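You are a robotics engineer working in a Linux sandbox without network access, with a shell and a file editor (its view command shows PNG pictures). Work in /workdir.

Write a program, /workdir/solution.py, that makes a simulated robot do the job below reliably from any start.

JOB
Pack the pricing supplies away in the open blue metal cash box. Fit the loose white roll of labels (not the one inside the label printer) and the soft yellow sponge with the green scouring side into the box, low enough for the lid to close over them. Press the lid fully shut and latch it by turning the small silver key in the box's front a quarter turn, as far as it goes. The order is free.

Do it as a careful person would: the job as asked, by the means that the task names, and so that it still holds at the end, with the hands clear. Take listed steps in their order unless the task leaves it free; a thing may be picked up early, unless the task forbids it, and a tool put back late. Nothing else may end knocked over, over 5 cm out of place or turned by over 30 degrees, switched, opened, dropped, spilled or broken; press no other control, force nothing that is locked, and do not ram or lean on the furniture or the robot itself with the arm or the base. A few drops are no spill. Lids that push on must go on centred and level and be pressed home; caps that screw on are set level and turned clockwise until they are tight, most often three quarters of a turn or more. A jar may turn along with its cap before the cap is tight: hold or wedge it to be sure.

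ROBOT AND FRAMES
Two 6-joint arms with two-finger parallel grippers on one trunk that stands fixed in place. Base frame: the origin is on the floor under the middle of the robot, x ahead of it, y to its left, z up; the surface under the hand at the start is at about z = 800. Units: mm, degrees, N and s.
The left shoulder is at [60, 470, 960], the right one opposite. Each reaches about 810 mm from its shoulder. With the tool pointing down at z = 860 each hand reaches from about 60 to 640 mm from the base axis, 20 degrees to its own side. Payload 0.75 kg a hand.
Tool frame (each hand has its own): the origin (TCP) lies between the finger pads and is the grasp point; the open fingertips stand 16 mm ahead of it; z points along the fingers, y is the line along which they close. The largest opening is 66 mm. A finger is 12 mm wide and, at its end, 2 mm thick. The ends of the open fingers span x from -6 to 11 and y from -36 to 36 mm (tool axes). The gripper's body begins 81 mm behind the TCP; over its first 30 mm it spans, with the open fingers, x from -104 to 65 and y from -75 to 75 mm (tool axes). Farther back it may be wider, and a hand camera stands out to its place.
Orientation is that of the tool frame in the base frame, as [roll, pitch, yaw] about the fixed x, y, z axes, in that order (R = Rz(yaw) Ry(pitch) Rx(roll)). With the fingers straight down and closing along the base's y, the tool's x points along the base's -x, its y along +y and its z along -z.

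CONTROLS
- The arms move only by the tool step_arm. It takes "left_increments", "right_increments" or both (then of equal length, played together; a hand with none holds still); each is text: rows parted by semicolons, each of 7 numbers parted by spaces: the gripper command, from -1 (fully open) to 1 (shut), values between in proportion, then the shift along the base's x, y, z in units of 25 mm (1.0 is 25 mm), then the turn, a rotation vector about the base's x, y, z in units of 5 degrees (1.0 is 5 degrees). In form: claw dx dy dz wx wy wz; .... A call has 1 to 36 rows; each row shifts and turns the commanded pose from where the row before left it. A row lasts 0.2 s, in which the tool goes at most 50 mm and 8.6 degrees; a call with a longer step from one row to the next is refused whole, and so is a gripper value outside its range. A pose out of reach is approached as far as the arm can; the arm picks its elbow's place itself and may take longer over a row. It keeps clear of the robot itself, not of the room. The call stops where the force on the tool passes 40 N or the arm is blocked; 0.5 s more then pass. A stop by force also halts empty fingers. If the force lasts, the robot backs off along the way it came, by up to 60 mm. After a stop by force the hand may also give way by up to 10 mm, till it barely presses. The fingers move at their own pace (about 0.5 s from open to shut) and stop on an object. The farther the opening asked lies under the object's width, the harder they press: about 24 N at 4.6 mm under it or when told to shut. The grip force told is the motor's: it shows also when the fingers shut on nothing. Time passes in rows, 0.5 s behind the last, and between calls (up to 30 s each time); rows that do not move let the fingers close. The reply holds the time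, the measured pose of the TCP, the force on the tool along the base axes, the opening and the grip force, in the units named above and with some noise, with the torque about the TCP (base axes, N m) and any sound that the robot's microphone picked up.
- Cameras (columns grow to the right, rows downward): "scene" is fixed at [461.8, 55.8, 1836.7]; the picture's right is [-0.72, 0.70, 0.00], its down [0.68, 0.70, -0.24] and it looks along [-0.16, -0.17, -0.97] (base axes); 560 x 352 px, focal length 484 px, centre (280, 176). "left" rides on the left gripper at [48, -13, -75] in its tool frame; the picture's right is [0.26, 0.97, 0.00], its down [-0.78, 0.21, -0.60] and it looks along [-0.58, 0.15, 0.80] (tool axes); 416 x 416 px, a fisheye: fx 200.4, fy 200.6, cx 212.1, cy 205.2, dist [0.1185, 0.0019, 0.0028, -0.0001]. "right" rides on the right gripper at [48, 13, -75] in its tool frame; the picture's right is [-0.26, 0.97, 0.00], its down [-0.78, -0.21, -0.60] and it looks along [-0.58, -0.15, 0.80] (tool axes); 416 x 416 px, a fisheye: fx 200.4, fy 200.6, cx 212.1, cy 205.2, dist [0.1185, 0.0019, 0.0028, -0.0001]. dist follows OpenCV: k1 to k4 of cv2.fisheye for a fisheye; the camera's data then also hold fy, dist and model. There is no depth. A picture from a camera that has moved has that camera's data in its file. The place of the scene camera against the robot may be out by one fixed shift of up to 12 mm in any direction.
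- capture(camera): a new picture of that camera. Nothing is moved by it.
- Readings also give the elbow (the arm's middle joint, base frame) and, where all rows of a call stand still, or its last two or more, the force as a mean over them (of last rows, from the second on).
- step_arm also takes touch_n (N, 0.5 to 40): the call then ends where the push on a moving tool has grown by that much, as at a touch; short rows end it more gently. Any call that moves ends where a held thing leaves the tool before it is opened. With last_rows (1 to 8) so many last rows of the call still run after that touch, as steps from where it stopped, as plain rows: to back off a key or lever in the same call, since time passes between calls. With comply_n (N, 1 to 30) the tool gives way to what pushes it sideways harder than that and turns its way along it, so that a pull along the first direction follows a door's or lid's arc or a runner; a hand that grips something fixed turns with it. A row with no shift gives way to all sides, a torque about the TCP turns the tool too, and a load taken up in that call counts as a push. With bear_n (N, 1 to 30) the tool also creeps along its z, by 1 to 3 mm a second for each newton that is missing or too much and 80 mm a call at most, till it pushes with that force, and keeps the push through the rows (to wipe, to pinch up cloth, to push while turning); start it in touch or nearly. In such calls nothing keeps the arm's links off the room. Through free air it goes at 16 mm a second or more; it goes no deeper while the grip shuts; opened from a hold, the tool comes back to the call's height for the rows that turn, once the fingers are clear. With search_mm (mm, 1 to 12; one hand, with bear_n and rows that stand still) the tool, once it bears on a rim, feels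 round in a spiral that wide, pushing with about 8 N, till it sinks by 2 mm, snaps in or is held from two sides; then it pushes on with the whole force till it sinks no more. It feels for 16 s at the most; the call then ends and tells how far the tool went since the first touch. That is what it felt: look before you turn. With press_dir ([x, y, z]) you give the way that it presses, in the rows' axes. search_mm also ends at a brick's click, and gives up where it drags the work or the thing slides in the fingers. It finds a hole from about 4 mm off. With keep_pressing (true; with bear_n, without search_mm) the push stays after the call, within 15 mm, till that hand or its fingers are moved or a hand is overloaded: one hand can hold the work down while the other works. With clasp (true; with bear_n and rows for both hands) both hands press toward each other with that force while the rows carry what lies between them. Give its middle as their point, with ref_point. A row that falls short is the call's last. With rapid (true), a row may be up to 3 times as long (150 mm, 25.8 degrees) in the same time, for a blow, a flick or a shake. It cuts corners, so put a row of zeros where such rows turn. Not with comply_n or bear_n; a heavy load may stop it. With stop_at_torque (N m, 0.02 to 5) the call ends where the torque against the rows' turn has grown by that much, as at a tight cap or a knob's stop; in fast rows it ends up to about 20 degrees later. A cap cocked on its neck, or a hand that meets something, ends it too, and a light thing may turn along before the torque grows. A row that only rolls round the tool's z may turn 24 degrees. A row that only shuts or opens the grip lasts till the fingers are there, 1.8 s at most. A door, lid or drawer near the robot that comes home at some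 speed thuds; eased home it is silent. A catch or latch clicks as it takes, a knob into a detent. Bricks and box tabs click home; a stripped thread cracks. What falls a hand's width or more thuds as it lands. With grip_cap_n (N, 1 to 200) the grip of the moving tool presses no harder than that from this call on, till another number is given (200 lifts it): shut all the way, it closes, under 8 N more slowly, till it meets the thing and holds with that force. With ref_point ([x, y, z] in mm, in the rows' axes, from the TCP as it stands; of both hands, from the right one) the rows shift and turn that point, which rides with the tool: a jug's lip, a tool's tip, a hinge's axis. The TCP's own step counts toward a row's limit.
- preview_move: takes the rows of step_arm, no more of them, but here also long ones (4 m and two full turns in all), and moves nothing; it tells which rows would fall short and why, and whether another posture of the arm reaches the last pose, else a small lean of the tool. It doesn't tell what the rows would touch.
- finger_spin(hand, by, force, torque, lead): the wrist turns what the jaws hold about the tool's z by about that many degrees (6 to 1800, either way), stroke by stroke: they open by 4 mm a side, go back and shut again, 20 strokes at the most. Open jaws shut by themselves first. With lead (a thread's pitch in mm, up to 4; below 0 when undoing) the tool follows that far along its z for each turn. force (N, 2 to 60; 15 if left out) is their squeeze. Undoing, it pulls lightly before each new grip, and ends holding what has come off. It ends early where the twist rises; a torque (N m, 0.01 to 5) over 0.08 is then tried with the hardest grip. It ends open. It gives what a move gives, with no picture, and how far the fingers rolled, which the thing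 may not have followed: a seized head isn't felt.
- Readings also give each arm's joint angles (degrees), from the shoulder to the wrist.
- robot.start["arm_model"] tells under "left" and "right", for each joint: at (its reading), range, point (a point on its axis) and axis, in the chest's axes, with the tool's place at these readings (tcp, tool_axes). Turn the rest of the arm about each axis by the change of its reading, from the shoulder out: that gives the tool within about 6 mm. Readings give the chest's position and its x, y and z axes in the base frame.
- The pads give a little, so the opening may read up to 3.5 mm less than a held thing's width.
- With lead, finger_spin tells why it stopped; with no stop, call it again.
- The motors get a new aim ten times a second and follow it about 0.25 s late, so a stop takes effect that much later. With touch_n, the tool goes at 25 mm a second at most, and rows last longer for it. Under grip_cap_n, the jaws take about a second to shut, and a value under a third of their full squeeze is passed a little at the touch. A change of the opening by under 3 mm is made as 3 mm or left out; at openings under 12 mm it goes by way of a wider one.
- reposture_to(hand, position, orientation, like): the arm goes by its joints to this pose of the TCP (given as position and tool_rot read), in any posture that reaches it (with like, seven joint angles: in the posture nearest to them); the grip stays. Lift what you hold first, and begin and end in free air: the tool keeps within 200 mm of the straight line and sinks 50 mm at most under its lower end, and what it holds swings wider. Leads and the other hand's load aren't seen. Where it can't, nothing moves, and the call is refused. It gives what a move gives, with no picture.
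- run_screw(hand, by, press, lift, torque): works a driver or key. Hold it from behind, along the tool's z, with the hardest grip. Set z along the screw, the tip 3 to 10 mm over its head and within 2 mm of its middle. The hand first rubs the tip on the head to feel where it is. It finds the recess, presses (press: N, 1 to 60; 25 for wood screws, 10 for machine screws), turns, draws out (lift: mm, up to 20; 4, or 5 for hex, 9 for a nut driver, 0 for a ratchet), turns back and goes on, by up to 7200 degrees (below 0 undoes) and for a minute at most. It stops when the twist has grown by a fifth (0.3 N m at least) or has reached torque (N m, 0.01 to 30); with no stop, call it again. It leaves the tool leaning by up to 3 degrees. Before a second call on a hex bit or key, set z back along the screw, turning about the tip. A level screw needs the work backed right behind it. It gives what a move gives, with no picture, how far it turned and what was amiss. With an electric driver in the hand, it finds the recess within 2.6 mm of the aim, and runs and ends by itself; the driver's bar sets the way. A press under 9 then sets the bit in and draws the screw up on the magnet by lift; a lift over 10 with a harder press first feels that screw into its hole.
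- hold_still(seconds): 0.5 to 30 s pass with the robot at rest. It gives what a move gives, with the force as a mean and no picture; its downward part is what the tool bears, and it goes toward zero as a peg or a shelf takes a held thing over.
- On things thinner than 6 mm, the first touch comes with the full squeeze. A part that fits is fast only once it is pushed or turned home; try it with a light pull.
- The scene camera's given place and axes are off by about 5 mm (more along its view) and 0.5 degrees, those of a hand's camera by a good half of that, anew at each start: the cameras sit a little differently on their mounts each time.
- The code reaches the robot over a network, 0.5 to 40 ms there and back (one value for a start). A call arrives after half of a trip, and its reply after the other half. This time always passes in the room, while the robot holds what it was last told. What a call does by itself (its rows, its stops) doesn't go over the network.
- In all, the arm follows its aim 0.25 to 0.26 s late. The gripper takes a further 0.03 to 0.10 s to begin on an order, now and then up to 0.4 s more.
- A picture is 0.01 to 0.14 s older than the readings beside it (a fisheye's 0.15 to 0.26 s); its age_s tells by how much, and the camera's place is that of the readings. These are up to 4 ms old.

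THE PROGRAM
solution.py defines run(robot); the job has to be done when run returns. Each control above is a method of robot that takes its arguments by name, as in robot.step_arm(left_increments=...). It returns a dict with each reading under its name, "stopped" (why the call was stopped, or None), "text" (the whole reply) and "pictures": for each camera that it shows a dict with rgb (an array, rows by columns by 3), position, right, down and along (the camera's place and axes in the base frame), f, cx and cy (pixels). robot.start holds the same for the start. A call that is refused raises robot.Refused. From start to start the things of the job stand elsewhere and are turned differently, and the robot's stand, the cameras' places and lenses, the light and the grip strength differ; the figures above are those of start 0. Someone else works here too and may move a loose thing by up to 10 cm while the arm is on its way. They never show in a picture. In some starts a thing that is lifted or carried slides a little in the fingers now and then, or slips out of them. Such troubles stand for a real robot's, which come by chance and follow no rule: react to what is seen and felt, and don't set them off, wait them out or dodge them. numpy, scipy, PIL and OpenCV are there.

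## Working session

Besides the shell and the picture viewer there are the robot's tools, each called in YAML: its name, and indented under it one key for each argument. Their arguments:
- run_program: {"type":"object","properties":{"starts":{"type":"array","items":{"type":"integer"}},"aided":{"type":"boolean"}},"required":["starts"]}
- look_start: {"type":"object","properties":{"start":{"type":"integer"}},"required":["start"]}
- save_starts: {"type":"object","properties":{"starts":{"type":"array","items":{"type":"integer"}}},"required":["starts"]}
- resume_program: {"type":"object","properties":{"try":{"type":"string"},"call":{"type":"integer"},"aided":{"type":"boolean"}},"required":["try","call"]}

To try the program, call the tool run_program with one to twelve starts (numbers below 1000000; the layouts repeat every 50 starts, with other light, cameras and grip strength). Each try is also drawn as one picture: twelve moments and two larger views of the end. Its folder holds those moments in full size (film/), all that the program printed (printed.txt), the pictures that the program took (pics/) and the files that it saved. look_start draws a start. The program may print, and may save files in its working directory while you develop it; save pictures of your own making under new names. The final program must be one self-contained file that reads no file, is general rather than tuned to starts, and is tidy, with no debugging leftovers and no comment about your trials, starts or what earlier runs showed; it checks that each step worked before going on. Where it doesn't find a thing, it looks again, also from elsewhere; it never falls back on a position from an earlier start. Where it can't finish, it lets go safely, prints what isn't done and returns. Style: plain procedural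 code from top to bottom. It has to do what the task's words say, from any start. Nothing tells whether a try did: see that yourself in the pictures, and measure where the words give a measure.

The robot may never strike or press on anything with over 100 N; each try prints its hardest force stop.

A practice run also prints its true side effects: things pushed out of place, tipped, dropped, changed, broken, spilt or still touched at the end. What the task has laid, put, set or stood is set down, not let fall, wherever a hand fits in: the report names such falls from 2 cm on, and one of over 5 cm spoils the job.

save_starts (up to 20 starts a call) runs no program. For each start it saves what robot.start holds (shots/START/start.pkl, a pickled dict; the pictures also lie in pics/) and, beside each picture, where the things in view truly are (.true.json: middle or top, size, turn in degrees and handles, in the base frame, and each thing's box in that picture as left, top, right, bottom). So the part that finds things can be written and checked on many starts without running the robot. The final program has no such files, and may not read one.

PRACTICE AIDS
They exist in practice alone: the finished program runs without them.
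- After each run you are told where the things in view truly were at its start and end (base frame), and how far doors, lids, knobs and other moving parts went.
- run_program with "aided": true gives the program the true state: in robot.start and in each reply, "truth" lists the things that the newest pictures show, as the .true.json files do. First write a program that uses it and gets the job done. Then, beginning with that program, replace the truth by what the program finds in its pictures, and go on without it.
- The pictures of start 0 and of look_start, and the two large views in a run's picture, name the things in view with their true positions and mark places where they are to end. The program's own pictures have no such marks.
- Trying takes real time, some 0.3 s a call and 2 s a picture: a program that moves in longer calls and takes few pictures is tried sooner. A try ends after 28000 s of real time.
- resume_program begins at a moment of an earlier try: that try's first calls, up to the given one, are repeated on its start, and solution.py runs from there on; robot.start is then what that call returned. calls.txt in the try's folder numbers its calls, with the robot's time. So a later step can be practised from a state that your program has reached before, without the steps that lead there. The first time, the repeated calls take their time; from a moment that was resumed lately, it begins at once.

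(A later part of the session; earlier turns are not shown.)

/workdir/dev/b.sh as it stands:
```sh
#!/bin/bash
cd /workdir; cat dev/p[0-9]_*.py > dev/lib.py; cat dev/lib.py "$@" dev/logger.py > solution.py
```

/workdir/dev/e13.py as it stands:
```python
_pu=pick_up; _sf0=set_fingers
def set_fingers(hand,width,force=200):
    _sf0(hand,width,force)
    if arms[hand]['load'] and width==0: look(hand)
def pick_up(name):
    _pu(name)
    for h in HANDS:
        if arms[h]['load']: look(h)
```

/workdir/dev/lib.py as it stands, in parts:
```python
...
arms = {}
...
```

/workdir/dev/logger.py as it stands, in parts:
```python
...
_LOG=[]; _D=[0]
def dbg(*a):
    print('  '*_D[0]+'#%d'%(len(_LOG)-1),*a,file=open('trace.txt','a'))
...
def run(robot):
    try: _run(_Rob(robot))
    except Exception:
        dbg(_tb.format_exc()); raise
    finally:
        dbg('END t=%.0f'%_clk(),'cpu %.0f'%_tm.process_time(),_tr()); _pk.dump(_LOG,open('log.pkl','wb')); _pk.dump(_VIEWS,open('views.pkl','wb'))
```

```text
  File "solution.py", line 1413, in g
    try: r=f(*a,**k)
           ~^^^^^^^^
  File "solution.py", line 1366, in pick_up
    _pu(name)
    ~~~^^^^^^
  File "solution.py", line 1097, in pick_up
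    set_fingers(hand, 0, SQUEEZE[name])
    ~~~~~~~~~~~^^^^^^^^^^^^^^^^^^^^^^^^
  File "solution.py", line 1430, in set_fingers
    if width<60: dbg('fingers',hand,width,force,'->',arms[hand]['width'],_LOG[-1][2][hand+'_grasp_force'])
                                                                         ~~~~~~~~~~~^^^^^^^^^^^^^^^^^^^^^
KeyError: 'right_grasp_force'

start 12: the program crashed; ended at 65 s after 40 calls; force stops 0; side effects: roll is still touched; picture: runs/029_start12/film.png
truly, at the start (base frame, mm): label roll middle [447.0, -331.0, 831.0], turned 79.0 degrees; cash box top [478.0, 0.0, 803.0], turned -90.0 degrees; sponge middle [311.0, 338.0, 816.0]; cash box lid middle [601.0, 0.0, 933.0], turned to 105.0 degrees (shut 0.0, open 105.0); cash box key middle [381.0, 4.0, 826.0], turned to -0.0 degrees (shut 0.0, open 90.0); cash box middle [471.0, 0.0, 828.0], turned -90.0 degrees; rubber stamp middle [530.0, -280.0, 839.0], turned -90.0 degrees; stock card middle [540.0, 220.0, 800.0], turned -90.0 degrees
truly, at the end (base frame, mm): label roll middle [447.0, -331.0, 831.0], turned 80.0 degrees; cash box top [478.0, 0.0, 803.0], turned -90.0 degrees; sponge middle [311.0, 338.0, 816.0]; cash box lid middle [601.0, 0.0, 933.0], turned to 105.0 degrees (shut 0.0, open 105.0); cash box key middle [381.0, 4.0, 826.0], turned to -0.0 degrees (shut 0.0, open 90.0); rubber stamp middle [530.0, -280.0, 839.0], turned -90.0 degrees; ink pad middle [620.0, -190.0, 808.0], turned -90.0 degrees; print key middle [612.0, -516.0, 852.0], slid to -0.0 (shut 0.0, open 3.0); clear key middle [612.0, -548.0, 852.0], slid to -0.0 (shut 0.0, open 3.0); label station lid middle [710.0, -435.0, 885.0], turned to -0.0 degrees (shut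 0.0, open 105.0); power slider middle [601.0, -579.0, 856.0], slid to 0.0 (shut 0.0, open 16.0); label station middle [670.0, -490.0, 902.0], turned -90.0 degrees; cash box middle [471.0, 0.0, 828.0], turned -90.0 degrees; measuring jug middle [530.0, -660.0, 872.0], turned 10.0 degrees; marker cap middle [856.0, -165.0, 809.0], turned -179.0 degrees; stock card middle [540.0, 220.0, 800.0], turned -90.0 degrees
truly, parts that move: cash box lid turns from 0 (shut) to 105 (open) degrees: 105 at the start, 105 to 105 on the way, 105 at the end; cash box key turns from 0 (shut) to 90 (open) degrees: -0 at the start, -0 to -0 on the way, -0 at the end; spray bottle trigger turns from 0 (shut) to 20 (open) degrees: -0 at the start, -0 to -0 on the way, -0 at the end; print key slides from 0 (shut) to 3 (open) mm: -0 at the start, -0 to -0 on the way, -0 at the end; clear key slides from 0 (shut) to 3 (open) mm: -0 at the start, -0 to -0 on the way, -0 at the end; power slider slides from 0 (shut) to 16 (open) mm: 0 at the start, 0 to 0 on the way, 0 at the end; label station lid turns from 0 (shut) to 105 (open) degrees: -0 at the start, -0 to -0 on the way, -0 at the end
Traceback (most recent call last):
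  File "solution.py", line 1436, in run
    try: _run(_Rob(robot))
         ~~~~^^^^^^^^^^^^^
  File "solution.py", line 1353, in run
    attempt(*steps[0][1:])
    ~~~~~~~^^^^^^^^^^^^^^^
  File "solution.py", line 1334, in attempt
    return step(*arguments)
  File "solution.py", line 1413, in g
    try: r=f(*a,**k)
           ~^^^^^^^^
  File "solution.py", line 1139, in pack
    pick_up(name)
    ~~~~~~~^^^^^^
  File "solution.py", line 1413, in g
    try: r=f(*a,**k)
           ~^^^^^^^^
  File "solution.py", line 1366, in pick_up
    _pu(name)
    ~~~^^^^^^
  File "solution.py", line 1097, in pick_up
    set_fingers(hand, 0, SQUEEZE[name])
    ~~~~~~~~~~~^^^^^^^^^^^^^^^^^^^^^^^^
  File "solution.py", line 1430, in set_fingers
    if width<60: dbg('fingers',hand,width,force,'->',arms[hand]['width'],_LOG[-1][2][hand+'_grasp_force'])
                                                                         ~~~~~~~~~~~^^^^^^^^^^^^^^^^^^^^^
KeyError: 'right_grasp_force'

start 13: the program crashed; ended at 66 s after 41 calls; force stops 0; side effects: roll is still touched; picture: runs/029_start13/film.png
truly, at the start (base frame, mm): label roll middle [456.0, -337.0, 831.0], turned -128.0 degrees; cash box top [478.0, 0.0, 803.0], turned -90.0 degrees; sponge middle [263.0, 256.0, 816.0]; cash box lid middle [601.0, 0.0, 933.0], turned to 105.0 degrees (shut 0.0, open 105.0); cash box key middle [381.0, 4.0, 826.0], turned to -0.0 degrees (shut 0.0, open 90.0); cash box middle [471.0, 0.0, 828.0], turned -90.0 degrees; rubber stamp middle [530.0, -280.0, 839.0], turned -90.0 degrees; stock card middle [540.0, 220.0, 800.0], turned -90.0 degrees
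truly, at the end (base frame, mm): label roll middle [456.0, -336.0, 831.0], turned -127.0 degrees; cash box top [478.0, 0.0, 803.0], turned -90.0 degrees; sponge middle [263.0, 256.0, 816.0]; cash box lid middle [601.0, 0.0, 933.0], turned to 105.0 degrees (shut 0.0, open 105.0); cash box key middle [381.0, 4.0, 826.0], turned to -0.0 degrees (shut 0.0, open 90.0); rubber stamp middle [530.0, -280.0, 839.0], turned -90.0 degrees; ink pad middle [620.0, -190.0, 808.0], turned -90.0 degrees; print key middle [612.0, -516.0, 852.0], slid to -0.0 (shut 0.0, open 3.0); clear key middle [612.0, -548.0, 852.0], slid to -0.0 (shut 0.0, open 3.0); label station lid middle [710.0, -435.0, 885.0], turned to -0.0 degrees (shut 0.0, open 105.0); power slider middle [601.0, -579.0, 856.0], slid to 0.0 (shut 0.0, open 16.0); label station middle [670.0, -490.0, 902.0], turned -90.0 degrees; measuring jug middle [530.0, -660.0, 872.0], turned 10.0 degrees; cash box middle [471.0, 0.0, 828.0], turned -90.0 degrees; marker cap middle [856.0, -165.0, 809.0], turned -179.0 degrees; stock card middle [540.0, 220.0, 800.0], turned -90.0 degrees
truly, parts that move: cash box lid turns from 0 (shut) to 105 (open) degrees: 105 at the start, 105 to 105 on the way, 105 at the end; cash box key turns from 0 (shut) to 90 (open) degrees: -0 at the start, -0 to -0 on the way, -0 at the end; spray bottle trigger turns from 0 (shut) to 20 (open) degrees: -0 at the start, -0 to -0 on the way, -0 at the end; print key slides from 0 (shut) to 3 (open) mm: -0 at the start, -0 to -0 on the way, -0 at the end; power slider slides from 0 (shut) to 16 (open) mm: 0 at the start, 0 to 0 on the way, 0 at the end; clear key slides from 0 (shut) to 3 (open) mm: -0 at the start, -0 to -0 on the way, -0 at the end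; label station lid turns from 0 (shut) to 105 (open) degrees: -0 at the start, -0 to -0 on the way, -0 at the end
Traceback (most recent call last):
  File "solution.py", line 1436, in run
    try: _run(_Rob(robot))
         ~~~~^^^^^^^^^^^^^
  File "solution.py", line 1353, in run
    attempt(*steps[0][1:])
    ~~~~~~~^^^^^^^^^^^^^^^
  File "solution.py", line 1334, in attempt
    return step(*arguments)
  File "solution.py", line 1413, in g
    try: r=f(*a,**k)
           ~^^^^^^^^
  File "solution.py", line 1139, in pack
    pick_up(name)
    ~~~~~~~^^^^^^
  File "solution.py", line 1413, in g
    try: r=f(*a,**k)
           ~^^^^^^^^
  File "solution.py", line 1366, in pick_up
    _pu(name)
    ~~~^^^^^^
  File "solution.py", line 1097, in pick_up
    set_fingers(hand, 0, SQUEEZE[name])
    ~~~~~~~~~~~^^^^^^^^^^^^^^^^^^^^^^^^
  File "solution.py", line 1430, in set_fingers
    if width<60: dbg('fingers',hand,width,force,'->',arms[hand]['width'],_LOG[-1][2][hand+'_grasp_force'])
                                                                         ~~~~~~~~~~~^^^^^^^^^^^^^^^^^^^^^
KeyError: 'right_grasp_force'

start 14: the program crashed; ended at 69 s after 45 calls; force stops 0; side effects: roll is still touched; picture: runs/029_start14/film.png
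truly, at the start (base frame, mm): label roll middle [336.0, -340.0, 831.0], turned 15.0 degrees; cash box top [478.0, 0.0, 803.0], turned -90.0 degrees; sponge middle [398.0, 361.0, 816.0]; cash box lid middle [601.0, 0.0, 933.0], turned to 105.0 degrees (shut 0.0, open 105.0); cash box key middle [381.0, 4.0, 826.0], turned to -0.0 degrees (shut 0.0, open 90.0); cash box middle [471.0, 0.0, 828.0], turned -90.0 degrees; rubber stamp middle [530.0, -280.0, 839.0], turned -90.0 degrees; stock card middle [540.0, 220.0, 800.0], turned -90.0 degrees
truly, at the end (base frame, mm): label roll middle [336.0, -340.0, 831.0], turned 15.0 degrees; cash box top [478.0, 0.0, 803.0], turned -90.0 degrees; sponge middle [398.0, 361.0, 816.0]; cash box lid middle [601.0, 0.0, 933.0], turned to 105.0 degrees (shut 0.0, open 105.0); cash box key middle [381.0, 4.0, 826.0], turned to -0.0 degrees (shut 0.0, open 90.0); rubber stamp middle [530.0, -280.0, 839.0], turned -90.0 degrees; ink pad middle [620.0, -190.0, 808.0], turned -90.0 degrees; print key middle [612.0, -516.0, 852.0], slid to -0.0 (shut 0.0, open 3.0); clear key middle [612.0, -548.0, 852.0], slid to -0.0 (shut 0.0, open 3.0); power slider middle [601.0, -579.0, 856.0], slid to 0.0 (shut 0.0, open 16.0); cash box middle [471.0, 0.0, 828.0], turned -90.0 degrees; measuring jug middle [530.0, -660.0, 872.0], turned 10.0 degrees; label station lid middle [710.0, -435.0, 885.0], turned to -0.0 degrees (shut 0.0, open 105.0); label station middle [670.0, -490.0, 902.0], turned -90.0 degrees; stock card middle [540.0, 220.0, 800.0], turned -90.0 degrees
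truly, parts that move: cash box lid turns from 0 (shut) to 105 (open) degrees: 105 at the start, 105 to 105 on the way, 105 at the end; cash box key turns from 0 (shut) to 90 (open) degrees: -0 at the start, -0 to -0 on the way, -0 at the end; spray bottle trigger turns from 0 (shut) to 20 (open) degrees: -0 at the start, -0 to -0 on the way, -0 at the end; print key slides from 0 (shut) to 3 (open) mm: -0 at the start, -0 to -0 on the way, -0 at the end; clear key slides from 0 (shut) to 3 (open) mm: -0 at the start, -0 to -0 on the way, -0 at the end; power slider slides from 0 (shut) to 16 (open) mm: 0 at the start, 0 to 0 on the way, 0 at the end; label station lid turns from 0 (shut) to 105 (open) degrees: -0 at the start, -0 to -0 on the way, -0 at the end
Traceback (most recent call last):
  File "solution.py", line 1436, in run
    try: _run(_Rob(robot))
         ~~~~^^^^^^^^^^^^^
  File "solution.py", line 1353, in run
    attempt(*steps[0][1:])
    ~~~~~~~^^^^^^^^^^^^^^^
  File "solution.py", line 1334, in attempt
    return step(*arguments)
  File "solution.py", line 1413, in g
    try: r=f(*a,**k)
           ~^^^^^^^^
  File "solution.py", line 1139, in pack
    pick_up(name)
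    ~~~~~~~^^^^^^
  File "solution.py", line 1413, in g
    try: r=f(*a,**k)
           ~^^^^^^^^
  File "solution.py", line 1366, in pick_up
    _pu(name)
    ~~~^^^^^^
  File "solution.py", line 1097, in pick_up
    set_fingers(hand, 0, SQUEEZE[name])
    ~~~~~~~~~~~^^^^^^^^^^^^^^^^^^^^^^^^
  File "solution.py", line 1430, in set_fingers
    if width<60: dbg('fingers',hand,width,force,'->',arms[hand]['width'],_LOG[-1][2][hand+'_grasp_force'])
                                                                         ~~~~~~~~~~~^^^^^^^^^^^^^^^^^^^^^
KeyError: 'right_grasp_force'

start 15: the program crashed; ended at 65 s after 41 calls; force stops 0; side effects: roll is still touched; picture: runs/029_start15/film.png
truly, at the start (base frame, mm): label roll middle [254.0, -214.0, 831.0], turned -118.0 degrees; cash box top [478.0, 0.0, 803.0], turned -90.0 degrees; sponge middle [344.0, 336.0, 816.0]; cash box lid middle [601.0, 0.0, 933.0], turned to 105.0 degrees (shut 0.0, open 105.0); cash box key middle [381.0, 4.0, 826.0], turned to -0.0 degrees (shut 0.0, open 90.0); cash box middle [471.0, 0.0, 828.0], turned -90.0 degrees; rubber stamp middle [530.0, -280.0, 839.0], turned -90.0 degrees; stock card middle [540.0, 220.0, 800.0], turned -90.0 degrees
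truly, at the end (base frame, mm): label roll middle [254.0, -214.0, 831.0], turned -117.0 degrees; cash box top [478.0, 0.0, 803.0], turned -90.0 degrees; sponge middle [344.0, 336.0, 816.0]; cash box lid middle [601.0, 0.0, 933.0], turned to 105.0 degrees (shut 0.0, open 105.0); cash box key middle [381.0, 4.0, 826.0], turned to -0.0 degrees (shut 0.0, open 90.0); rubber stamp middle [530.0, -280.0, 839.0], turned -90.0 degrees; cash box middle [471.0, 0.0, 828.0], turned -90.0 degrees; ink pad middle [620.0, -190.0, 808.0], turned -90.0 degrees; spray bottle middle [525.0, 580.0, 935.0], turned -70.0 degrees; stock card middle [540.0, 220.0, 800.0], turned -90.0 degrees
truly, parts that move: cash box lid turns from 0 (shut) to 105 (open) degrees: 105 at the start, 105 to 105 on the way, 105 at the end; cash box key turns from 0 (shut) to 90 (open) degrees: -0 at the start, -0 to -0 on the way, -0 at the end; spray bottle trigger turns from 0 (shut) to 20 (open) degrees: -0 at the start, -0 to -0 on the way, -0 at the end
Traceback (most recent call last):
  File "solution.py", line 1436, in run
    try: _run(_Rob(robot))
         ~~~~^^^^^^^^^^^^^
  File "solution.py", line 1353, in run
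    attempt(*steps[0][1:])
    ~~~~~~~^^^^^^^^^^^^^^^
  File "solution.py", line 1334, in attempt
    return step(*arguments)
  File "solution.py", line 1413, in g
    try: r=f(*a,**k)
           ~^^^^^^^^
  File "solution.py", line 1139, in pack
    pick_up(name)
    ~~~~~~~^^^^^^
  File "solution.py", line 1413, in g
    try: r=f(*a,**k)
           ~^^^^^^^^
  File "solution.py", line 1366, in pick_up
    _pu(name)
    ~~~^^^^^^
  File "solution.py", line 1097, in pick_up
    set_fingers(hand, 0, SQUEEZE[name])
    ~~~~~~~~~~~^^^^^^^^^^^^^^^^^^^^^^^^
  File "solution.py", line 1430, in set_fingers
    if width<60: dbg('fingers',hand,width,force,'->',arms[hand]['width'],_LOG[-1][2][hand+'_grasp_force'])
                                                                         ~~~~~~~~~~~^^^^^^^^^^^^^^^^^^^^^
KeyError: 'right_grasp_force'

start 17: the program crashed; ended at 68 s after 43 calls; force stops 0; side effects: roll is still touched; picture: runs/029_start17/film.png
truly, at the start (base frame, mm): label roll middle [457.0, -224.0, 831.0], turned 107.0 degrees; cash box top [478.0, 0.0, 803.0], turned -90.0 degrees; sponge middle [312.0, 167.0, 816.0]; cash box lid middle [601.0, 0.0, 933.0], turned to 105.0 degrees (shut 0.0, open 105.0); cash box key middle [381.0, 4.0, 826.0], turned to -0.0 degrees (shut 0.0, open 90.0); cash box middle [471.0, 0.0, 828.0], turned -90.0 degrees; rubber stamp middle [530.0, -280.0, 839.0], turned -90.0 degrees; stock card middle [540.0, 220.0, 800.0], turned -90.0 degrees
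truly, at the end (base frame, mm): label roll middle [457.0, -224.0, 831.0], turned 107.0 degrees; cash box top [478.0, 0.0, 803.0], turned -90.0 degrees; sponge middle [312.0, 167.0, 816.0]; cash box lid middle [601.0, 0.0, 933.0], turned to 105.0 degrees (shut 0.0, open 105.0); cash box key middle [381.0, 4.0, 826.0], turned to -0.0 degrees (shut 0.0, open 90.0); rubber stamp middle [530.0, -280.0, 839.0], turned -90.0 degrees; ink pad middle [620.0, -190.0, 808.0], turned -90.0 degrees; cash box middle [471.0, 0.0, 828.0], turned -90.0 degrees; print key middle [612.0, -516.0, 852.0], slid to -0.0 (shut 0.0, open 3.0); label station lid middle [710.0, -435.0, 885.0], turned to -0.0 degrees (shut 0.0, open 105.0); clear key middle [612.0, -548.0, 852.0], slid to -0.0 (shut 0.0, open 3.0); label station middle [670.0, -490.0, 902.0], turned -90.0 degrees; spray bottle middle [525.0, 580.0, 935.0], turned -70.0 degrees; marker cap middle [856.0, -165.0, 809.0], turned -179.0 degrees; marker pen middle [856.0, -113.0, 809.0], turned -179.0 degrees; blank price card middle [784.0, 49.0, 800.0], turned -86.0 degrees
truly, parts that move: cash box lid turns from 0 (shut) to 105 (open) degrees: 105 at the start, 105 to 105 on the way, 105 at the end; cash box key turns from 0 (shut) to 90 (open) degrees: -0 at the start, -0 to -0 on the way, -0 at the end; spray bottle trigger turns from 0 (shut) to 20 (open) degrees: -0 at the start, -0 to -0 on the way, -0 at the end; label station lid turns from 0 (shut) to 105 (open) degrees: -0 at the start, -0 to -0 on the way, -0 at the end; print key slides from 0 (shut) to 3 (open) mm: -0 at the start, -0 to -0 on the way, -0 at the end; clear key slides from 0 (shut) to 3 (open) mm: -0 at the start, -0 to -0 on the way, -0 at the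 end; power slider slides from 0 (shut) to 16 (open) mm: 0 at the start, 0 to 0 on the way, 0 at the end
Traceback (most recent call last):
  File "solution.py", line 1436, in run
    try: _run(_Rob(robot))
         ~~~~^^^^^^^^^^^^^
  File "solution.py", line 1353, in run
    attempt(*steps[0][1:])
    ~~~~~~~^^^^^^^^^^^^^^^
  File "solution.py", line 1334, in attempt
    return step(*arguments)
  File "solution.py", line 1413, in g
    try: r=f(*a,**k)
           ~^^^^^^^^
  File "solution.py", line 1139, in pack
    pick_up(name)
    ~~~~~~~^^^^^^
  File "solution.py", line 1413, in g
    try: r=f(*a,**k)
           ~^^^^^^^^
  File "solution.py", line 1366, in pick_up
    _pu(name)
    ~~~^^^^^^
  File "solution.py", line 1097, in pick_up
    set_fingers(hand, 0, SQUEEZE[name])
    ~~~~~~~~~~~^^^^^^^^^^^^^^^^^^^^^^^^
  File "solution.py", line 1430, in set_fingers
    if width<60: dbg('fingers',hand,width,force,'->',arms[hand]['width'],_LOG[-1][2][hand+'_grasp_force'])
                                                                         ~~~~~~~~~~~^^^^^^^^^^^^^^^^^^^^^
KeyError: 'right_grasp_force'
```

```bash
cd /workdir/dev; python3 - <<'E'
s=open('logger.py').read()
s=s.replace("""    if width<60: dbg('fingers',hand,width,force,'->',arms[hand]['width'],_LOG[-1][2][hand+'_grasp_force'])""",
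"""    if width<60: dbg('fingers',hand,width,force,'->',arms[hand]['width'],next(r[hand+'_grasp_force'] for n,k,r in _LOG[::-1] if hand+'_grasp_force' in r))""")
s=s.replace("dbg(_tb.format_exc()); raise","dbg(_tb.format_exc()); print('CRASH')")
open('logger.py','w').write(s)
E
./b.sh dev/e13.py; rm -rf ../runs/029_*; df -h /workdir | tail -1
```

```text
/dev/vda        252G  4.9G   77G   6% /
```

run_program:
  starts: [18]
  aided: true

```text
start 18: the program ran to its end; ended at 283 s after 151 calls; force stops 0; side effects: none; picture: runs/030_start18/film.png
truly, at the start (base frame, mm): label roll middle [371.0, -166.0, 831.0], turned 2.0 degrees; cash box top [528.0, -50.0, 803.0], turned -90.0 degrees; sponge middle [313.0, 192.0, 816.0]; cash box lid middle [651.0, -50.0, 933.0], turned to 105.0 degrees (shut 0.0, open 105.0); cash box key middle [431.0, -46.0, 826.0], turned to -0.0 degrees (shut 0.0, open 90.0); cash box middle [521.0, -50.0, 828.0], turned -90.0 degrees; rubber stamp middle [580.0, -330.0, 839.0], turned -90.0 degrees
truly, at the end (base frame, mm): label roll middle [521.0, -115.0, 835.0], turned 36.0 degrees; cash box lid middle [520.0, -56.0, 876.0], turned to -0.0 degrees (shut 0.0, open 105.0); cash box key middle [434.0, -53.0, 832.0], turned to 90.0 degrees (shut 0.0, open 90.0); spray bottle middle [575.0, 530.0, 935.0], turned -70.0 degrees; rubber stamp middle [580.0, -330.0, 839.0], turned -90.0 degrees
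truly, parts that move: cash box lid turns from 0 (shut) to 105 (open) degrees: 105 at the start, -0 to 105 on the way, -0 at the end; cash box key turns from 0 (shut) to 90 (open) degrees: -0 at the start, -0 to 90 on the way, 90 at the end; spray bottle trigger turns from 0 (shut) to 20 (open) degrees: -0 at the start, -0 to -0 on the way, -0 at the end; label station lid turns from 0 (shut) to 105 (open) degrees: -0 at the start, -0 to -0 on the way, -0 at the end
The roll and the sponge are in the box, the lid is shut and the key is turned.
```

run_program:
  starts: [1,3,6,8,9,10,12,13,14,15]
  aided: true

```text
start 1: the program ran to its end; ended at 207 s after 115 calls; force stops 0; side effects: none; picture: runs/031_start1/film.png
truly, at the start (base frame, mm): label roll middle [454.0, -204.0, 831.0], turned -111.0 degrees; cash box top [478.0, 0.0, 803.0], turned -90.0 degrees; sponge middle [396.0, 205.0, 816.0]; cash box lid middle [601.0, 0.0, 933.0], turned to 105.0 degrees (shut 0.0, open 105.0); cash box key middle [381.0, 4.0, 826.0], turned to -0.0 degrees (shut 0.0, open 90.0); cash box middle [471.0, 0.0, 828.0], turned -90.0 degrees; rubber stamp middle [530.0, -280.0, 839.0], turned -90.0 degrees; stock card middle [540.0, 220.0, 800.0], turned -90.0 degrees
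truly, at the end (base frame, mm): label roll middle [468.0, -56.0, 835.0], turned -56.0 degrees; cash box lid middle [467.0, 1.0, 876.0], turned to -0.0 degrees (shut 0.0, open 105.0); cash box key middle [381.0, 3.0, 832.0], turned to 90.0 degrees (shut 0.0, open 90.0); spray bottle middle [525.0, 580.0, 935.0], turned -70.0 degrees; rubber stamp middle [530.0, -280.0, 839.0], turned -90.0 degrees; measuring jug middle [530.0, -660.0, 872.0], turned 10.0 degrees; stock card middle [540.0, 220.0, 800.0], turned -90.0 degrees; print key middle [612.0, -516.0, 852.0], slid to -0.0 (shut 0.0, open 3.0)
truly, parts that move: cash box lid turns from 0 (shut) to 105 (open) degrees: 105 at the start, -0 to 105 on the way, -0 at the end; cash box key turns from 0 (shut) to 90 (open) degrees: -0 at the start, -0 to 90 on the way, 90 at the end; spray bottle trigger turns from 0 (shut) to 20 (open) degrees: -0 at the start, -0 to -0 on the way, -0 at the end; label station lid turns from 0 (shut) to 105 (open) degrees: -0 at the start, -0 to -0 on the way, -0 at the end; print key slides from 0 (shut) to 3 (open) mm: -0 at the start, -0 to -0 on the way, -0 at the end; clear key slides from 0 (shut) to 3 (open) mm: -0 at the start, -0 to -0 on the way, -0 at the end; power slider slides from 0 (shut) to 16 (open) mm: 0 at the start, 0 to 0 on the way, 0 at the end
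The roll and the sponge are in the box, the lid is shut and the key is turned.

start 3: the program ran to its end; ended at 222 s after 121 calls; force stops 0; side effects: none; picture: runs/031_start3/film.png
truly, at the start (base frame, mm): label roll middle [446.0, -361.0, 831.0], turned 164.0 degrees; cash box top [478.0, 0.0, 803.0], turned -90.0 degrees; sponge middle [263.0, 238.0, 816.0]; cash box lid middle [601.0, 0.0, 933.0], turned to 105.0 degrees (shut 0.0, open 105.0); cash box key middle [381.0, 4.0, 826.0], turned to -0.0 degrees (shut 0.0, open 90.0); cash box middle [471.0, 0.0, 828.0], turned -90.0 degrees; rubber stamp middle [530.0, -280.0, 839.0], turned -90.0 degrees; stock card middle [540.0, 220.0, 800.0], turned -90.0 degrees
truly, at the end (base frame, mm): label roll middle [466.0, -70.0, 835.0], turned -125.0 degrees; cash box lid middle [467.0, 1.0, 876.0], turned to -0.0 degrees (shut 0.0, open 105.0); cash box key middle [381.0, 3.0, 832.0], turned to 90.0 degrees (shut 0.0, open 90.0); spray bottle middle [525.0, 580.0, 935.0], turned -70.0 degrees; rubber stamp middle [530.0, -280.0, 839.0], turned -90.0 degrees; measuring jug middle [530.0, -660.0, 872.0], turned 10.0 degrees; stock card middle [540.0, 220.0, 800.0], turned -90.0 degrees; print key middle [612.0, -516.0, 852.0], slid to -0.0 (shut 0.0, open 3.0)
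truly, parts that move: cash box lid turns from 0 (shut) to 105 (open) degrees: 105 at the start, -0 to 105 on the way, -0 at the end; cash box key turns from 0 (shut) to 90 (open) degrees: -0 at the start, -0 to 90 on the way, 90 at the end; spray bottle trigger turns from 0 (shut) to 20 (open) degrees: -0 at the start, -0 to -0 on the way, -0 at the end; print key slides from 0 (shut) to 3 (open) mm: -0 at the start, -0 to -0 on the way, -0 at the end; clear key slides from 0 (shut) to 3 (open) mm: -0 at the start, -0 to -0 on the way, -0 at the end; power slider slides from 0 (shut) to 16 (open) mm: 0 at the start, 0 to 0 on the way, 0 at the end; label station lid turns from 0 (shut) to 105 (open) degrees: -0 at the start, -0 to -0 on the way, -0 at the end
The roll and the sponge are in the box, the lid is shut and the key is turned.

start 6: the program ran to its end; ended at 233 s after 125 calls; force stops 0; side effects: none; picture: runs/031_start6/film.png
truly, at the start (base frame, mm): label roll middle [416.0, -423.0, 831.0], turned -10.0 degrees; cash box top [478.0, -50.0, 803.0], turned -90.0 degrees; sponge middle [383.0, 215.0, 816.0]; cash box lid middle [601.0, -50.0, 933.0], turned to 105.0 degrees (shut 0.0, open 105.0); cash box key middle [381.0, -46.0, 826.0], turned to -0.0 degrees (shut 0.0, open 90.0); cash box middle [471.0, -50.0, 828.0], turned -90.0 degrees; rubber stamp middle [530.0, -330.0, 839.0], turned -90.0 degrees; stock card middle [540.0, 170.0, 800.0], turned -90.0 degrees; ink pad middle [620.0, -240.0, 808.0], turned -90.0 degrees
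truly, at the end (base frame, mm): label roll middle [470.0, -109.0, 835.0], turned -72.0 degrees; cash box lid middle [467.0, -50.0, 876.0], turned to -0.0 degrees (shut 0.0, open 105.0); cash box key middle [381.0, -49.0, 832.0], turned to 90.0 degrees (shut 0.0, open 90.0); spray bottle middle [525.0, 530.0, 935.0], turned -70.0 degrees; rubber stamp middle [530.0, -330.0, 839.0], turned -90.0 degrees
truly, parts that move: cash box lid turns from 0 (shut) to 105 (open) degrees: 105 at the start, -0 to 105 on the way, -0 at the end; cash box key turns from 0 (shut) to 90 (open) degrees: -0 at the start, -0 to 90 on the way, 90 at the end; spray bottle trigger turns from 0 (shut) to 20 (open) degrees: -0 at the start, -0 to -0 on the way, -0 at the end; print key slides from 0 (shut) to 3 (open) mm: -0 at the start, -0 to -0 on the way, -0 at the end; clear key slides from 0 (shut) to 3 (open) mm: -0 at the start, -0 to -0 on the way, -0 at the end; power slider slides from 0 (shut) to 16 (open) mm: 0 at the start, 0 to 0 on the way, 0 at the end; label station lid turns from 0 (shut) to 105 (open) degrees: -0 at the start, -0 to -0 on the way, -0 at the end
The roll and the sponge are in the box, the lid is shut and the key is turned.

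start 8: the program ran to its end; ended at 209 s after 117 calls; force stops 0; side effects: none; picture: runs/031_start8/film.png
truly, at the start (base frame, mm): label roll middle [372.0, -304.0, 831.0], turned 126.0 degrees; cash box top [478.0, 0.0, 803.0], turned -90.0 degrees; sponge middle [480.0, 340.0, 816.0]; cash box lid middle [601.0, 0.0, 933.0], turned to 105.0 degrees (shut 0.0, open 105.0); cash box key middle [381.0, 4.0, 826.0], turned to -0.0 degrees (shut 0.0, open 90.0); cash box middle [471.0, 0.0, 828.0], turned -90.0 degrees; stock card middle [540.0, 220.0, 800.0], turned -90.0 degrees; rubber stamp middle [530.0, -280.0, 839.0], turned -90.0 degrees
truly, at the end (base frame, mm): label roll middle [469.0, -71.0, 835.0], turned -164.0 degrees; cash box lid middle [467.0, 0.0, 876.0], turned to -0.0 degrees (shut 0.0, open 105.0); cash box key middle [381.0, 1.0, 832.0], turned to 90.0 degrees (shut 0.0, open 90.0); spray bottle trigger middle [513.0, 614.0, 1025.0], turned to -0.0 degrees (shut 0.0, open 20.0); spray bottle middle [525.0, 580.0, 935.0], turned -70.0 degrees; rubber stamp middle [530.0, -280.0, 839.0], turned -90.0 degrees; measuring jug middle [530.0, -660.0, 872.0], turned 10.0 degrees; stock card middle [540.0, 220.0, 800.0], turned -90.0 degrees; print key middle [612.0, -516.0, 852.0], slid to -0.0 (shut 0.0, open 3.0)
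truly, parts that move: cash box lid turns from 0 (shut) to 105 (open) degrees: 105 at the start, -0 to 105 on the way, -0 at the end; cash box key turns from 0 (shut) to 90 (open) degrees: -0 at the start, -0 to 90 on the way, 90 at the end; spray bottle trigger turns from 0 (shut) to 20 (open) degrees: -0 at the start, -0 to -0 on the way, -0 at the end; print key slides from 0 (shut) to 3 (open) mm: -0 at the start, -0 to -0 on the way, -0 at the end; clear key slides from 0 (shut) to 3 (open) mm: -0 at the start, -0 to -0 on the way, -0 at the end; label station lid turns from 0 (shut) to 105 (open) degrees: -0 at the start, -0 to -0 on the way, -0 at the end; power slider slides from 0 (shut) to 16 (open) mm: 0 at the start, 0 to 0 on the way, 0 at the end
The roll and the sponge are in the box, the lid is shut and the key is turned.

start 9: the program ran to its end; ended at 220 s after 123 calls; force stops 0; side effects: none; picture: runs/031_start9/film.png
truly, at the start (base frame, mm): label roll middle [365.0, -287.0, 831.0], turned 55.0 degrees; cash box top [478.0, 0.0, 803.0], turned -90.0 degrees; sponge middle [341.0, 252.0, 816.0]; cash box lid middle [601.0, 0.0, 933.0], turned to 105.0 degrees (shut 0.0, open 105.0); cash box key middle [381.0, 4.0, 826.0], turned to -0.0 degrees (shut 0.0, open 90.0); cash box middle [471.0, 0.0, 828.0], turned -90.0 degrees; rubber stamp middle [530.0, -280.0, 839.0], turned -90.0 degrees; stock card middle [540.0, 220.0, 800.0], turned -90.0 degrees
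truly, at the end (base frame, mm): label roll middle [469.0, -58.0, 835.0], turned 109.0 degrees; cash box lid middle [468.0, -1.0, 876.0], turned to -0.0 degrees (shut 0.0, open 105.0); cash box key middle [381.0, 1.0, 832.0], turned to 90.0 degrees (shut 0.0, open 90.0); spray bottle middle [525.0, 580.0, 935.0], turned -70.0 degrees; rubber stamp middle [530.0, -280.0, 839.0], turned -90.0 degrees; measuring jug middle [530.0, -660.0, 872.0], turned 10.0 degrees; print key middle [612.0, -516.0, 852.0], slid to -0.0 (shut 0.0, open 3.0); stock card middle [540.0, 220.0, 800.0], turned -90.0 degrees
truly, parts that move: cash box lid turns from 0 (shut) to 105 (open) degrees: 105 at the start, -0 to 105 on the way, -0 at the end; cash box key turns from 0 (shut) to 90 (open) degrees: -0 at the start, -0 to 90 on the way, 90 at the end; print key slides from 0 (shut) to 3 (open) mm: -0 at the start, -0 to -0 on the way, -0 at the end; spray bottle trigger turns from 0 (shut) to 20 (open) degrees: -0 at the start, -0 to -0 on the way, -0 at the end; clear key slides from 0 (shut) to 3 (open) mm: -0 at the start, -0 to -0 on the way, -0 at the end; power slider slides from 0 (shut) to 16 (open) mm: 0 at the start, 0 to 0 on the way, 0 at the end; label station lid turns from 0 (shut) to 105 (open) degrees: -0 at the start, -0 to -0 on the way, -0 at the end
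The roll and the sponge are in the box, the lid is shut and the key is turned.

start 10: the program ran to its end; ended at 214 s after 120 calls; force stops 0; side effects: none; picture: runs/031_start10/film.png
truly, at the start (base frame, mm): label roll middle [410.0, -290.0, 831.0], turned -36.0 degrees; cash box top [478.0, 0.0, 803.0], turned -90.0 degrees; sponge middle [266.0, 290.0, 816.0]; cash box lid middle [601.0, 0.0, 933.0], turned to 105.0 degrees (shut 0.0, open 105.0); cash box key middle [381.0, 4.0, 826.0], turned to -0.0 degrees (shut 0.0, open 90.0); cash box middle [471.0, 0.0, 828.0], turned -90.0 degrees; rubber stamp middle [530.0, -280.0, 839.0], turned -90.0 degrees; stock card middle [540.0, 220.0, 800.0], turned -90.0 degrees
truly, at the end (base frame, mm): label roll middle [468.0, -58.0, 835.0], turned 19.0 degrees; cash box lid middle [468.0, -2.0, 876.0], turned to -0.0 degrees (shut 0.0, open 105.0); cash box key middle [382.0, 0.0, 832.0], turned to 90.0 degrees (shut 0.0, open 90.0); spray bottle middle [525.0, 580.0, 935.0], turned -70.0 degrees; rubber stamp middle [530.0, -280.0, 839.0], turned -90.0 degrees; measuring jug middle [530.0, -660.0, 872.0], turned 10.0 degrees; stock card middle [540.0, 220.0, 800.0], turned -90.0 degrees; print key middle [612.0, -516.0, 852.0], slid to -0.0 (shut 0.0, open 3.0)
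truly, parts that move: cash box lid turns from 0 (shut) to 105 (open) degrees: 105 at the start, -0 to 105 on the way, -0 at the end; cash box key turns from 0 (shut) to 90 (open) degrees: -0 at the start, -0 to 90 on the way, 90 at the end; spray bottle trigger turns from 0 (shut) to 20 (open) degrees: -0 at the start, -0 to -0 on the way, -0 at the end; label station lid turns from 0 (shut) to 105 (open) degrees: -0 at the start, -0 to -0 on the way, -0 at the end; print key slides from 0 (shut) to 3 (open) mm: -0 at the start, -0 to -0 on the way, -0 at the end; clear key slides from 0 (shut) to 3 (open) mm: -0 at the start, -0 to -0 on the way, -0 at the end; power slider slides from 0 (shut) to 16 (open) mm: 0 at the start, 0 to 0 on the way, 0 at the end
The roll and the sponge are in the box, the lid is shut and the key is turned.

start 12: the program ran to its end; ended at 214 s after 123 calls; force stops 0; side effects: none; picture: runs/031_start12/film.png
truly, at the start (base frame, mm): label roll middle [447.0, -331.0, 831.0], turned 79.0 degrees; cash box top [478.0, 0.0, 803.0], turned -90.0 degrees; sponge middle [311.0, 338.0, 816.0]; cash box lid middle [601.0, 0.0, 933.0], turned to 105.0 degrees (shut 0.0, open 105.0); cash box key middle [381.0, 4.0, 826.0], turned to -0.0 degrees (shut 0.0, open 90.0); cash box middle [471.0, 0.0, 828.0], turned -90.0 degrees; rubber stamp middle [530.0, -280.0, 839.0], turned -90.0 degrees; stock card middle [540.0, 220.0, 800.0], turned -90.0 degrees
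truly, at the end (base frame, mm): label roll middle [470.0, -59.0, 835.0], turned 133.0 degrees; cash box lid middle [467.0, 1.0, 876.0], turned to -0.0 degrees (shut 0.0, open 105.0); cash box key middle [380.0, 2.0, 832.0], turned to 90.0 degrees (shut 0.0, open 90.0); spray bottle middle [525.0, 580.0, 935.0], turned -70.0 degrees; rubber stamp middle [530.0, -280.0, 839.0], turned -90.0 degrees; measuring jug middle [530.0, -660.0, 872.0], turned 10.0 degrees; print key middle [612.0, -516.0, 852.0], slid to -0.0 (shut 0.0, open 3.0); stock card middle [540.0, 220.0, 800.0], turned -90.0 degrees
truly, parts that move: cash box lid turns from 0 (shut) to 105 (open) degrees: 105 at the start, -0 to 105 on the way, -0 at the end; cash box key turns from 0 (shut) to 90 (open) degrees: -0 at the start, -0 to 90 on the way, 90 at the end; print key slides from 0 (shut) to 3 (open) mm: -0 at the start, -0 to -0 on the way, -0 at the end; spray bottle trigger turns from 0 (shut) to 20 (open) degrees: -0 at the start, -0 to -0 on the way, -0 at the end; clear key slides from 0 (shut) to 3 (open) mm: -0 at the start, -0 to -0 on the way, -0 at the end; power slider slides from 0 (shut) to 16 (open) mm: 0 at the start, 0 to 0 on the way, 0 at the end; label station lid turns from 0 (shut) to 105 (open) degrees: -0 at the start, -0 to -0 on the way, -0 at the end
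The roll and the sponge are in the box, the lid is shut and the key is turned.

start 13: the program ran to its end; ended at 217 s after 123 calls; force stops 0; side effects: none; picture: runs/031_start13/film.png
truly, at the start (base frame, mm): label roll middle [456.0, -337.0, 831.0], turned -128.0 degrees; cash box top [478.0, 0.0, 803.0], turned -90.0 degrees; sponge middle [263.0, 256.0, 816.0]; cash box lid middle [601.0, 0.0, 933.0], turned to 105.0 degrees (shut 0.0, open 105.0); cash box key middle [381.0, 4.0, 826.0], turned to -0.0 degrees (shut 0.0, open 90.0); cash box middle [471.0, 0.0, 828.0], turned -90.0 degrees; rubber stamp middle [530.0, -280.0, 839.0], turned -90.0 degrees; stock card middle [540.0, 220.0, 800.0], turned -90.0 degrees
truly, at the end (base frame, mm): label roll middle [470.0, -59.0, 835.0], turned -73.0 degrees; cash box lid middle [468.0, 0.0, 876.0], turned to -0.0 degrees (shut 0.0, open 105.0); cash box key middle [382.0, 2.0, 832.0], turned to 89.0 degrees (shut 0.0, open 90.0); spray bottle middle [525.0, 580.0, 935.0], turned -70.0 degrees; rubber stamp middle [530.0, -280.0, 839.0], turned -90.0 degrees; measuring jug middle [530.0, -660.0, 872.0], turned 10.0 degrees; stock card middle [540.0, 220.0, 800.0], turned -90.0 degrees
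truly, parts that move: cash box lid turns from 0 (shut) to 105 (open) degrees: 105 at the start, -0 to 105 on the way, -0 at the end; cash box key turns from 0 (shut) to 90 (open) degrees: -0 at the start, -0 to 89 on the way, 89 at the end; spray bottle trigger turns from 0 (shut) to 20 (open) degrees: -0 at the start, -0 to -0 on the way, -0 at the end; print key slides from 0 (shut) to 3 (open) mm: -0 at the start, -0 to -0 on the way, -0 at the end; power slider slides from 0 (shut) to 16 (open) mm: 0 at the start, 0 to 0 on the way, 0 at the end; clear key slides from 0 (shut) to 3 (open) mm: -0 at the start, -0 to -0 on the way, -0 at the end; label station lid turns from 0 (shut) to 105 (open) degrees: -0 at the start, -0 to -0 on the way, -0 at the end
The roll and the sponge are in the box, the lid is shut and the key is turned.

start 14: the program ran to its end; ended at 244 s after 138 calls; force stops 0; side effects: none; picture: runs/031_start14/film.png
truly, at the start (base frame, mm): label roll middle [336.0, -340.0, 831.0], turned 15.0 degrees; cash box top [478.0, 0.0, 803.0], turned -90.0 degrees; sponge middle [398.0, 361.0, 816.0]; cash box lid middle [601.0, 0.0, 933.0], turned to 105.0 degrees (shut 0.0, open 105.0); cash box key middle [381.0, 4.0, 826.0], turned to -0.0 degrees (shut 0.0, open 90.0); cash box middle [471.0, 0.0, 828.0], turned -90.0 degrees; rubber stamp middle [530.0, -280.0, 839.0], turned -90.0 degrees; stock card middle [540.0, 220.0, 800.0], turned -90.0 degrees
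truly, at the end (base frame, mm): label roll middle [471.0, -63.0, 835.0], turned 69.0 degrees; cash box lid middle [469.0, -2.0, 876.0], turned to -0.0 degrees (shut 0.0, open 105.0); cash box key middle [383.0, 0.0, 832.0], turned to 90.0 degrees (shut 0.0, open 90.0); spray bottle trigger middle [513.0, 614.0, 1025.0], turned to -0.0 degrees (shut 0.0, open 20.0); spray bottle middle [525.0, 580.0, 935.0], turned -70.0 degrees; rubber stamp middle [530.0, -280.0, 839.0], turned -90.0 degrees; measuring jug middle [530.0, -660.0, 872.0], turned 10.0 degrees; stock card middle [540.0, 220.0, 800.0], turned -90.0 degrees
truly, parts that move: cash box lid turns from 0 (shut) to 105 (open) degrees: 105 at the start, -0 to 105 on the way, -0 at the end; cash box key turns from 0 (shut) to 90 (open) degrees: -0 at the start, -0 to 90 on the way, 90 at the end; spray bottle trigger turns from 0 (shut) to 20 (open) degrees: -0 at the start, -0 to -0 on the way, -0 at the end; print key slides from 0 (shut) to 3 (open) mm: -0 at the start, -0 to -0 on the way, -0 at the end; clear key slides from 0 (shut) to 3 (open) mm: -0 at the start, -0 to -0 on the way, -0 at the end; power slider slides from 0 (shut) to 16 (open) mm: 0 at the start, 0 to 0 on the way, 0 at the end; label station lid turns from 0 (shut) to 105 (open) degrees: -0 at the start, -0 to -0 on the way, -0 at the end
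The roll and the sponge are in the box, the lid is shut and the key is turned.

start 15: the program ran to its end; ended at 220 s after 125 calls; force stops 0; side effects: none; picture: runs/031_start15/film.png
truly, at the start (base frame, mm): label roll middle [254.0, -214.0, 831.0], turned -118.0 degrees; cash box top [478.0, 0.0, 803.0], turned -90.0 degrees; sponge middle [344.0, 336.0, 816.0]; cash box lid middle [601.0, 0.0, 933.0], turned to 105.0 degrees (shut 0.0, open 105.0); cash box key middle [381.0, 4.0, 826.0], turned to -0.0 degrees (shut 0.0, open 90.0); cash box middle [471.0, 0.0, 828.0], turned -90.0 degrees; rubber stamp middle [530.0, -280.0, 839.0], turned -90.0 degrees; stock card middle [540.0, 220.0, 800.0], turned -90.0 degrees
truly, at the end (base frame, mm): label roll middle [468.0, -58.0, 835.0], turned -84.0 degrees; cash box lid middle [466.0, 2.0, 876.0], turned to -0.0 degrees (shut 0.0, open 105.0); cash box key middle [380.0, 5.0, 832.0], turned to 90.0 degrees (shut 0.0, open 90.0); spray bottle middle [525.0, 580.0, 935.0], turned -70.0 degrees; rubber stamp middle [530.0, -280.0, 839.0], turned -90.0 degrees; measuring jug middle [530.0, -660.0, 872.0], turned 10.0 degrees; print key middle [612.0, -516.0, 852.0], slid to -0.0 (shut 0.0, open 3.0); stock card middle [540.0, 220.0, 800.0], turned -90.0 degrees
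truly, parts that move: cash box lid turns from 0 (shut) to 105 (open) degrees: 105 at the start, -0 to 105 on the way, -0 at the end; cash box key turns from 0 (shut) to 90 (open) degrees: -0 at the start, -0 to 90 on the way, 90 at the end; spray bottle trigger turns from 0 (shut) to 20 (open) degrees: -0 at the start, -0 to -0 on the way, -0 at the end; label station lid turns from 0 (shut) to 105 (open) degrees: -0 at the start, -0 to -0 on the way, -0 at the end; print key slides from 0 (shut) to 3 (open) mm: -0 at the start, -0 to -0 on the way, -0 at the end
The roll and the sponge are in the box, the lid is shut and the key is turned.
```

```bash
cd /workdir; python3 dev/s.py 030 031; cat dev/sp.py
```

```text
030_start18 r:r s:l~ w27.6/3.8 s:r w22.6/4.2 #114thud K-1/-0.0 (l,(36,0,1)) K90/90.0  t=284 cpu 13 R(521,-115,835) S(544,-11,820) B(523,-56,828) L-0.0 K90.0
031_start1 r:r s:l w23.9/2.9 #80thud K0/-0.0 (l,(36,0,1)) K90/90.0  t=207 cpu 8 R(468,-56,835) S(479,47,820) B(470,1,828) L-0.0 K90.0
031_start3 r:r s:l w28.1/3.6 #84thud K0/-0.0 (l,(36,0,1)) K91/90.0  t=222 cpu 8 R(466,-70,835) S(491,36,820) B(470,1,828) L-0.0 K90.0
031_start6 r:r #45nobox s:l w20.3/4.4 #87thud K0/-0.0 (l,(36,0,1)) K90/90.0  t=233 cpu 9 R(470,-109,835) S(468,-19,820) B(470,-50,828) L-0.0 K90.0
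031_start8 r:r s:l w23.6/4.0 #83thud K0/-0.0 (l,(36,0,1)) K90/90.0  t=209 cpu 8 R(469,-71,835) S(488,49,820) B(470,0,828) L-0.0 K90.0
031_start9 r:r s:l w28.1/3.9 #86thud K0/-0.0 (l,(36,0,1)) K91/90.0  t=220 cpu 9 R(469,-58,835) S(471,42,820) B(471,-1,828) L-0.0 K90.0
031_start10 r:r s:l w24.6/4.0 #88thud K0/-0.0 (l,(36,0,1)) K90/90.0  t=214 cpu 9 R(468,-58,835) S(471,40,820) B(472,-2,828) L-0.0 K90.0
031_start12 r:r s:l w19.0/4.2 #87thud K0/-0.0 (l,(36,0,1)) K90/90.0  t=214 cpu 8 R(470,-59,835) S(488,36,820) B(470,1,828) L-0.0 K90.0
031_start13 r:r s:l w31.4/4.2 #86thud K0/-0.0 (l,(36,0,1)) K89/89.0  t=216 cpu 8 R(470,-59,835) S(486,36,820) B(472,0,828) L-0.0 K89.0
031_start14 r:r s:l w19.2/4.2 #89thud K0/-0.0 (l,(36,0,1)) K85/85.5 (l,(36,0,1)) K91/90.0  t=244 cpu 10 R(471,-63,835) S(490,34,820) B(472,-2,828) L-0.0 K90.0
031_start15 r:r s:l w27.3/4.0 #87thud K0/-0.0 (l,(36,0,1)) K90/90.0  t=220 cpu 8 R(468,-58,835) S(487,40,820) B(469,2,828) L-0.0 K90.0
import sys,glob,re
for pat in sys.argv[1:]:
  for d in sorted(glob.glob('/workdir/runs/%s*'%pat)):
    L=open(d+'/trace.txt').read().split('\n'); o=''
    for i,l in enumerate(L):
        if 'plan_carry (sponge)' in l: o+='\n  %s %s '%(d[14:],l.split('= (')[1].split(', spots')[0]); on=1
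        elif o and re.search(r'fingers \w+ 0 \d\d? ',l): o+=' shut '+l.split('-> ')[1]
        elif o and ('< pick_up' in l or '< sight_box' in l and 'put_down' in ''.join(L[i-3:i]) or '< put_down' in l): o+=' z'+re.search(r'S\(\d+,-?\d+,(\d+)',l).group(1)
        elif o and ' line ' in l and 'shut' in o.split('\n')[-1]: o+=' w'+l.split(' w ')[1].replace(' g ','/')
        if '> lower_lid' in l: break
    print(o,end='')
```

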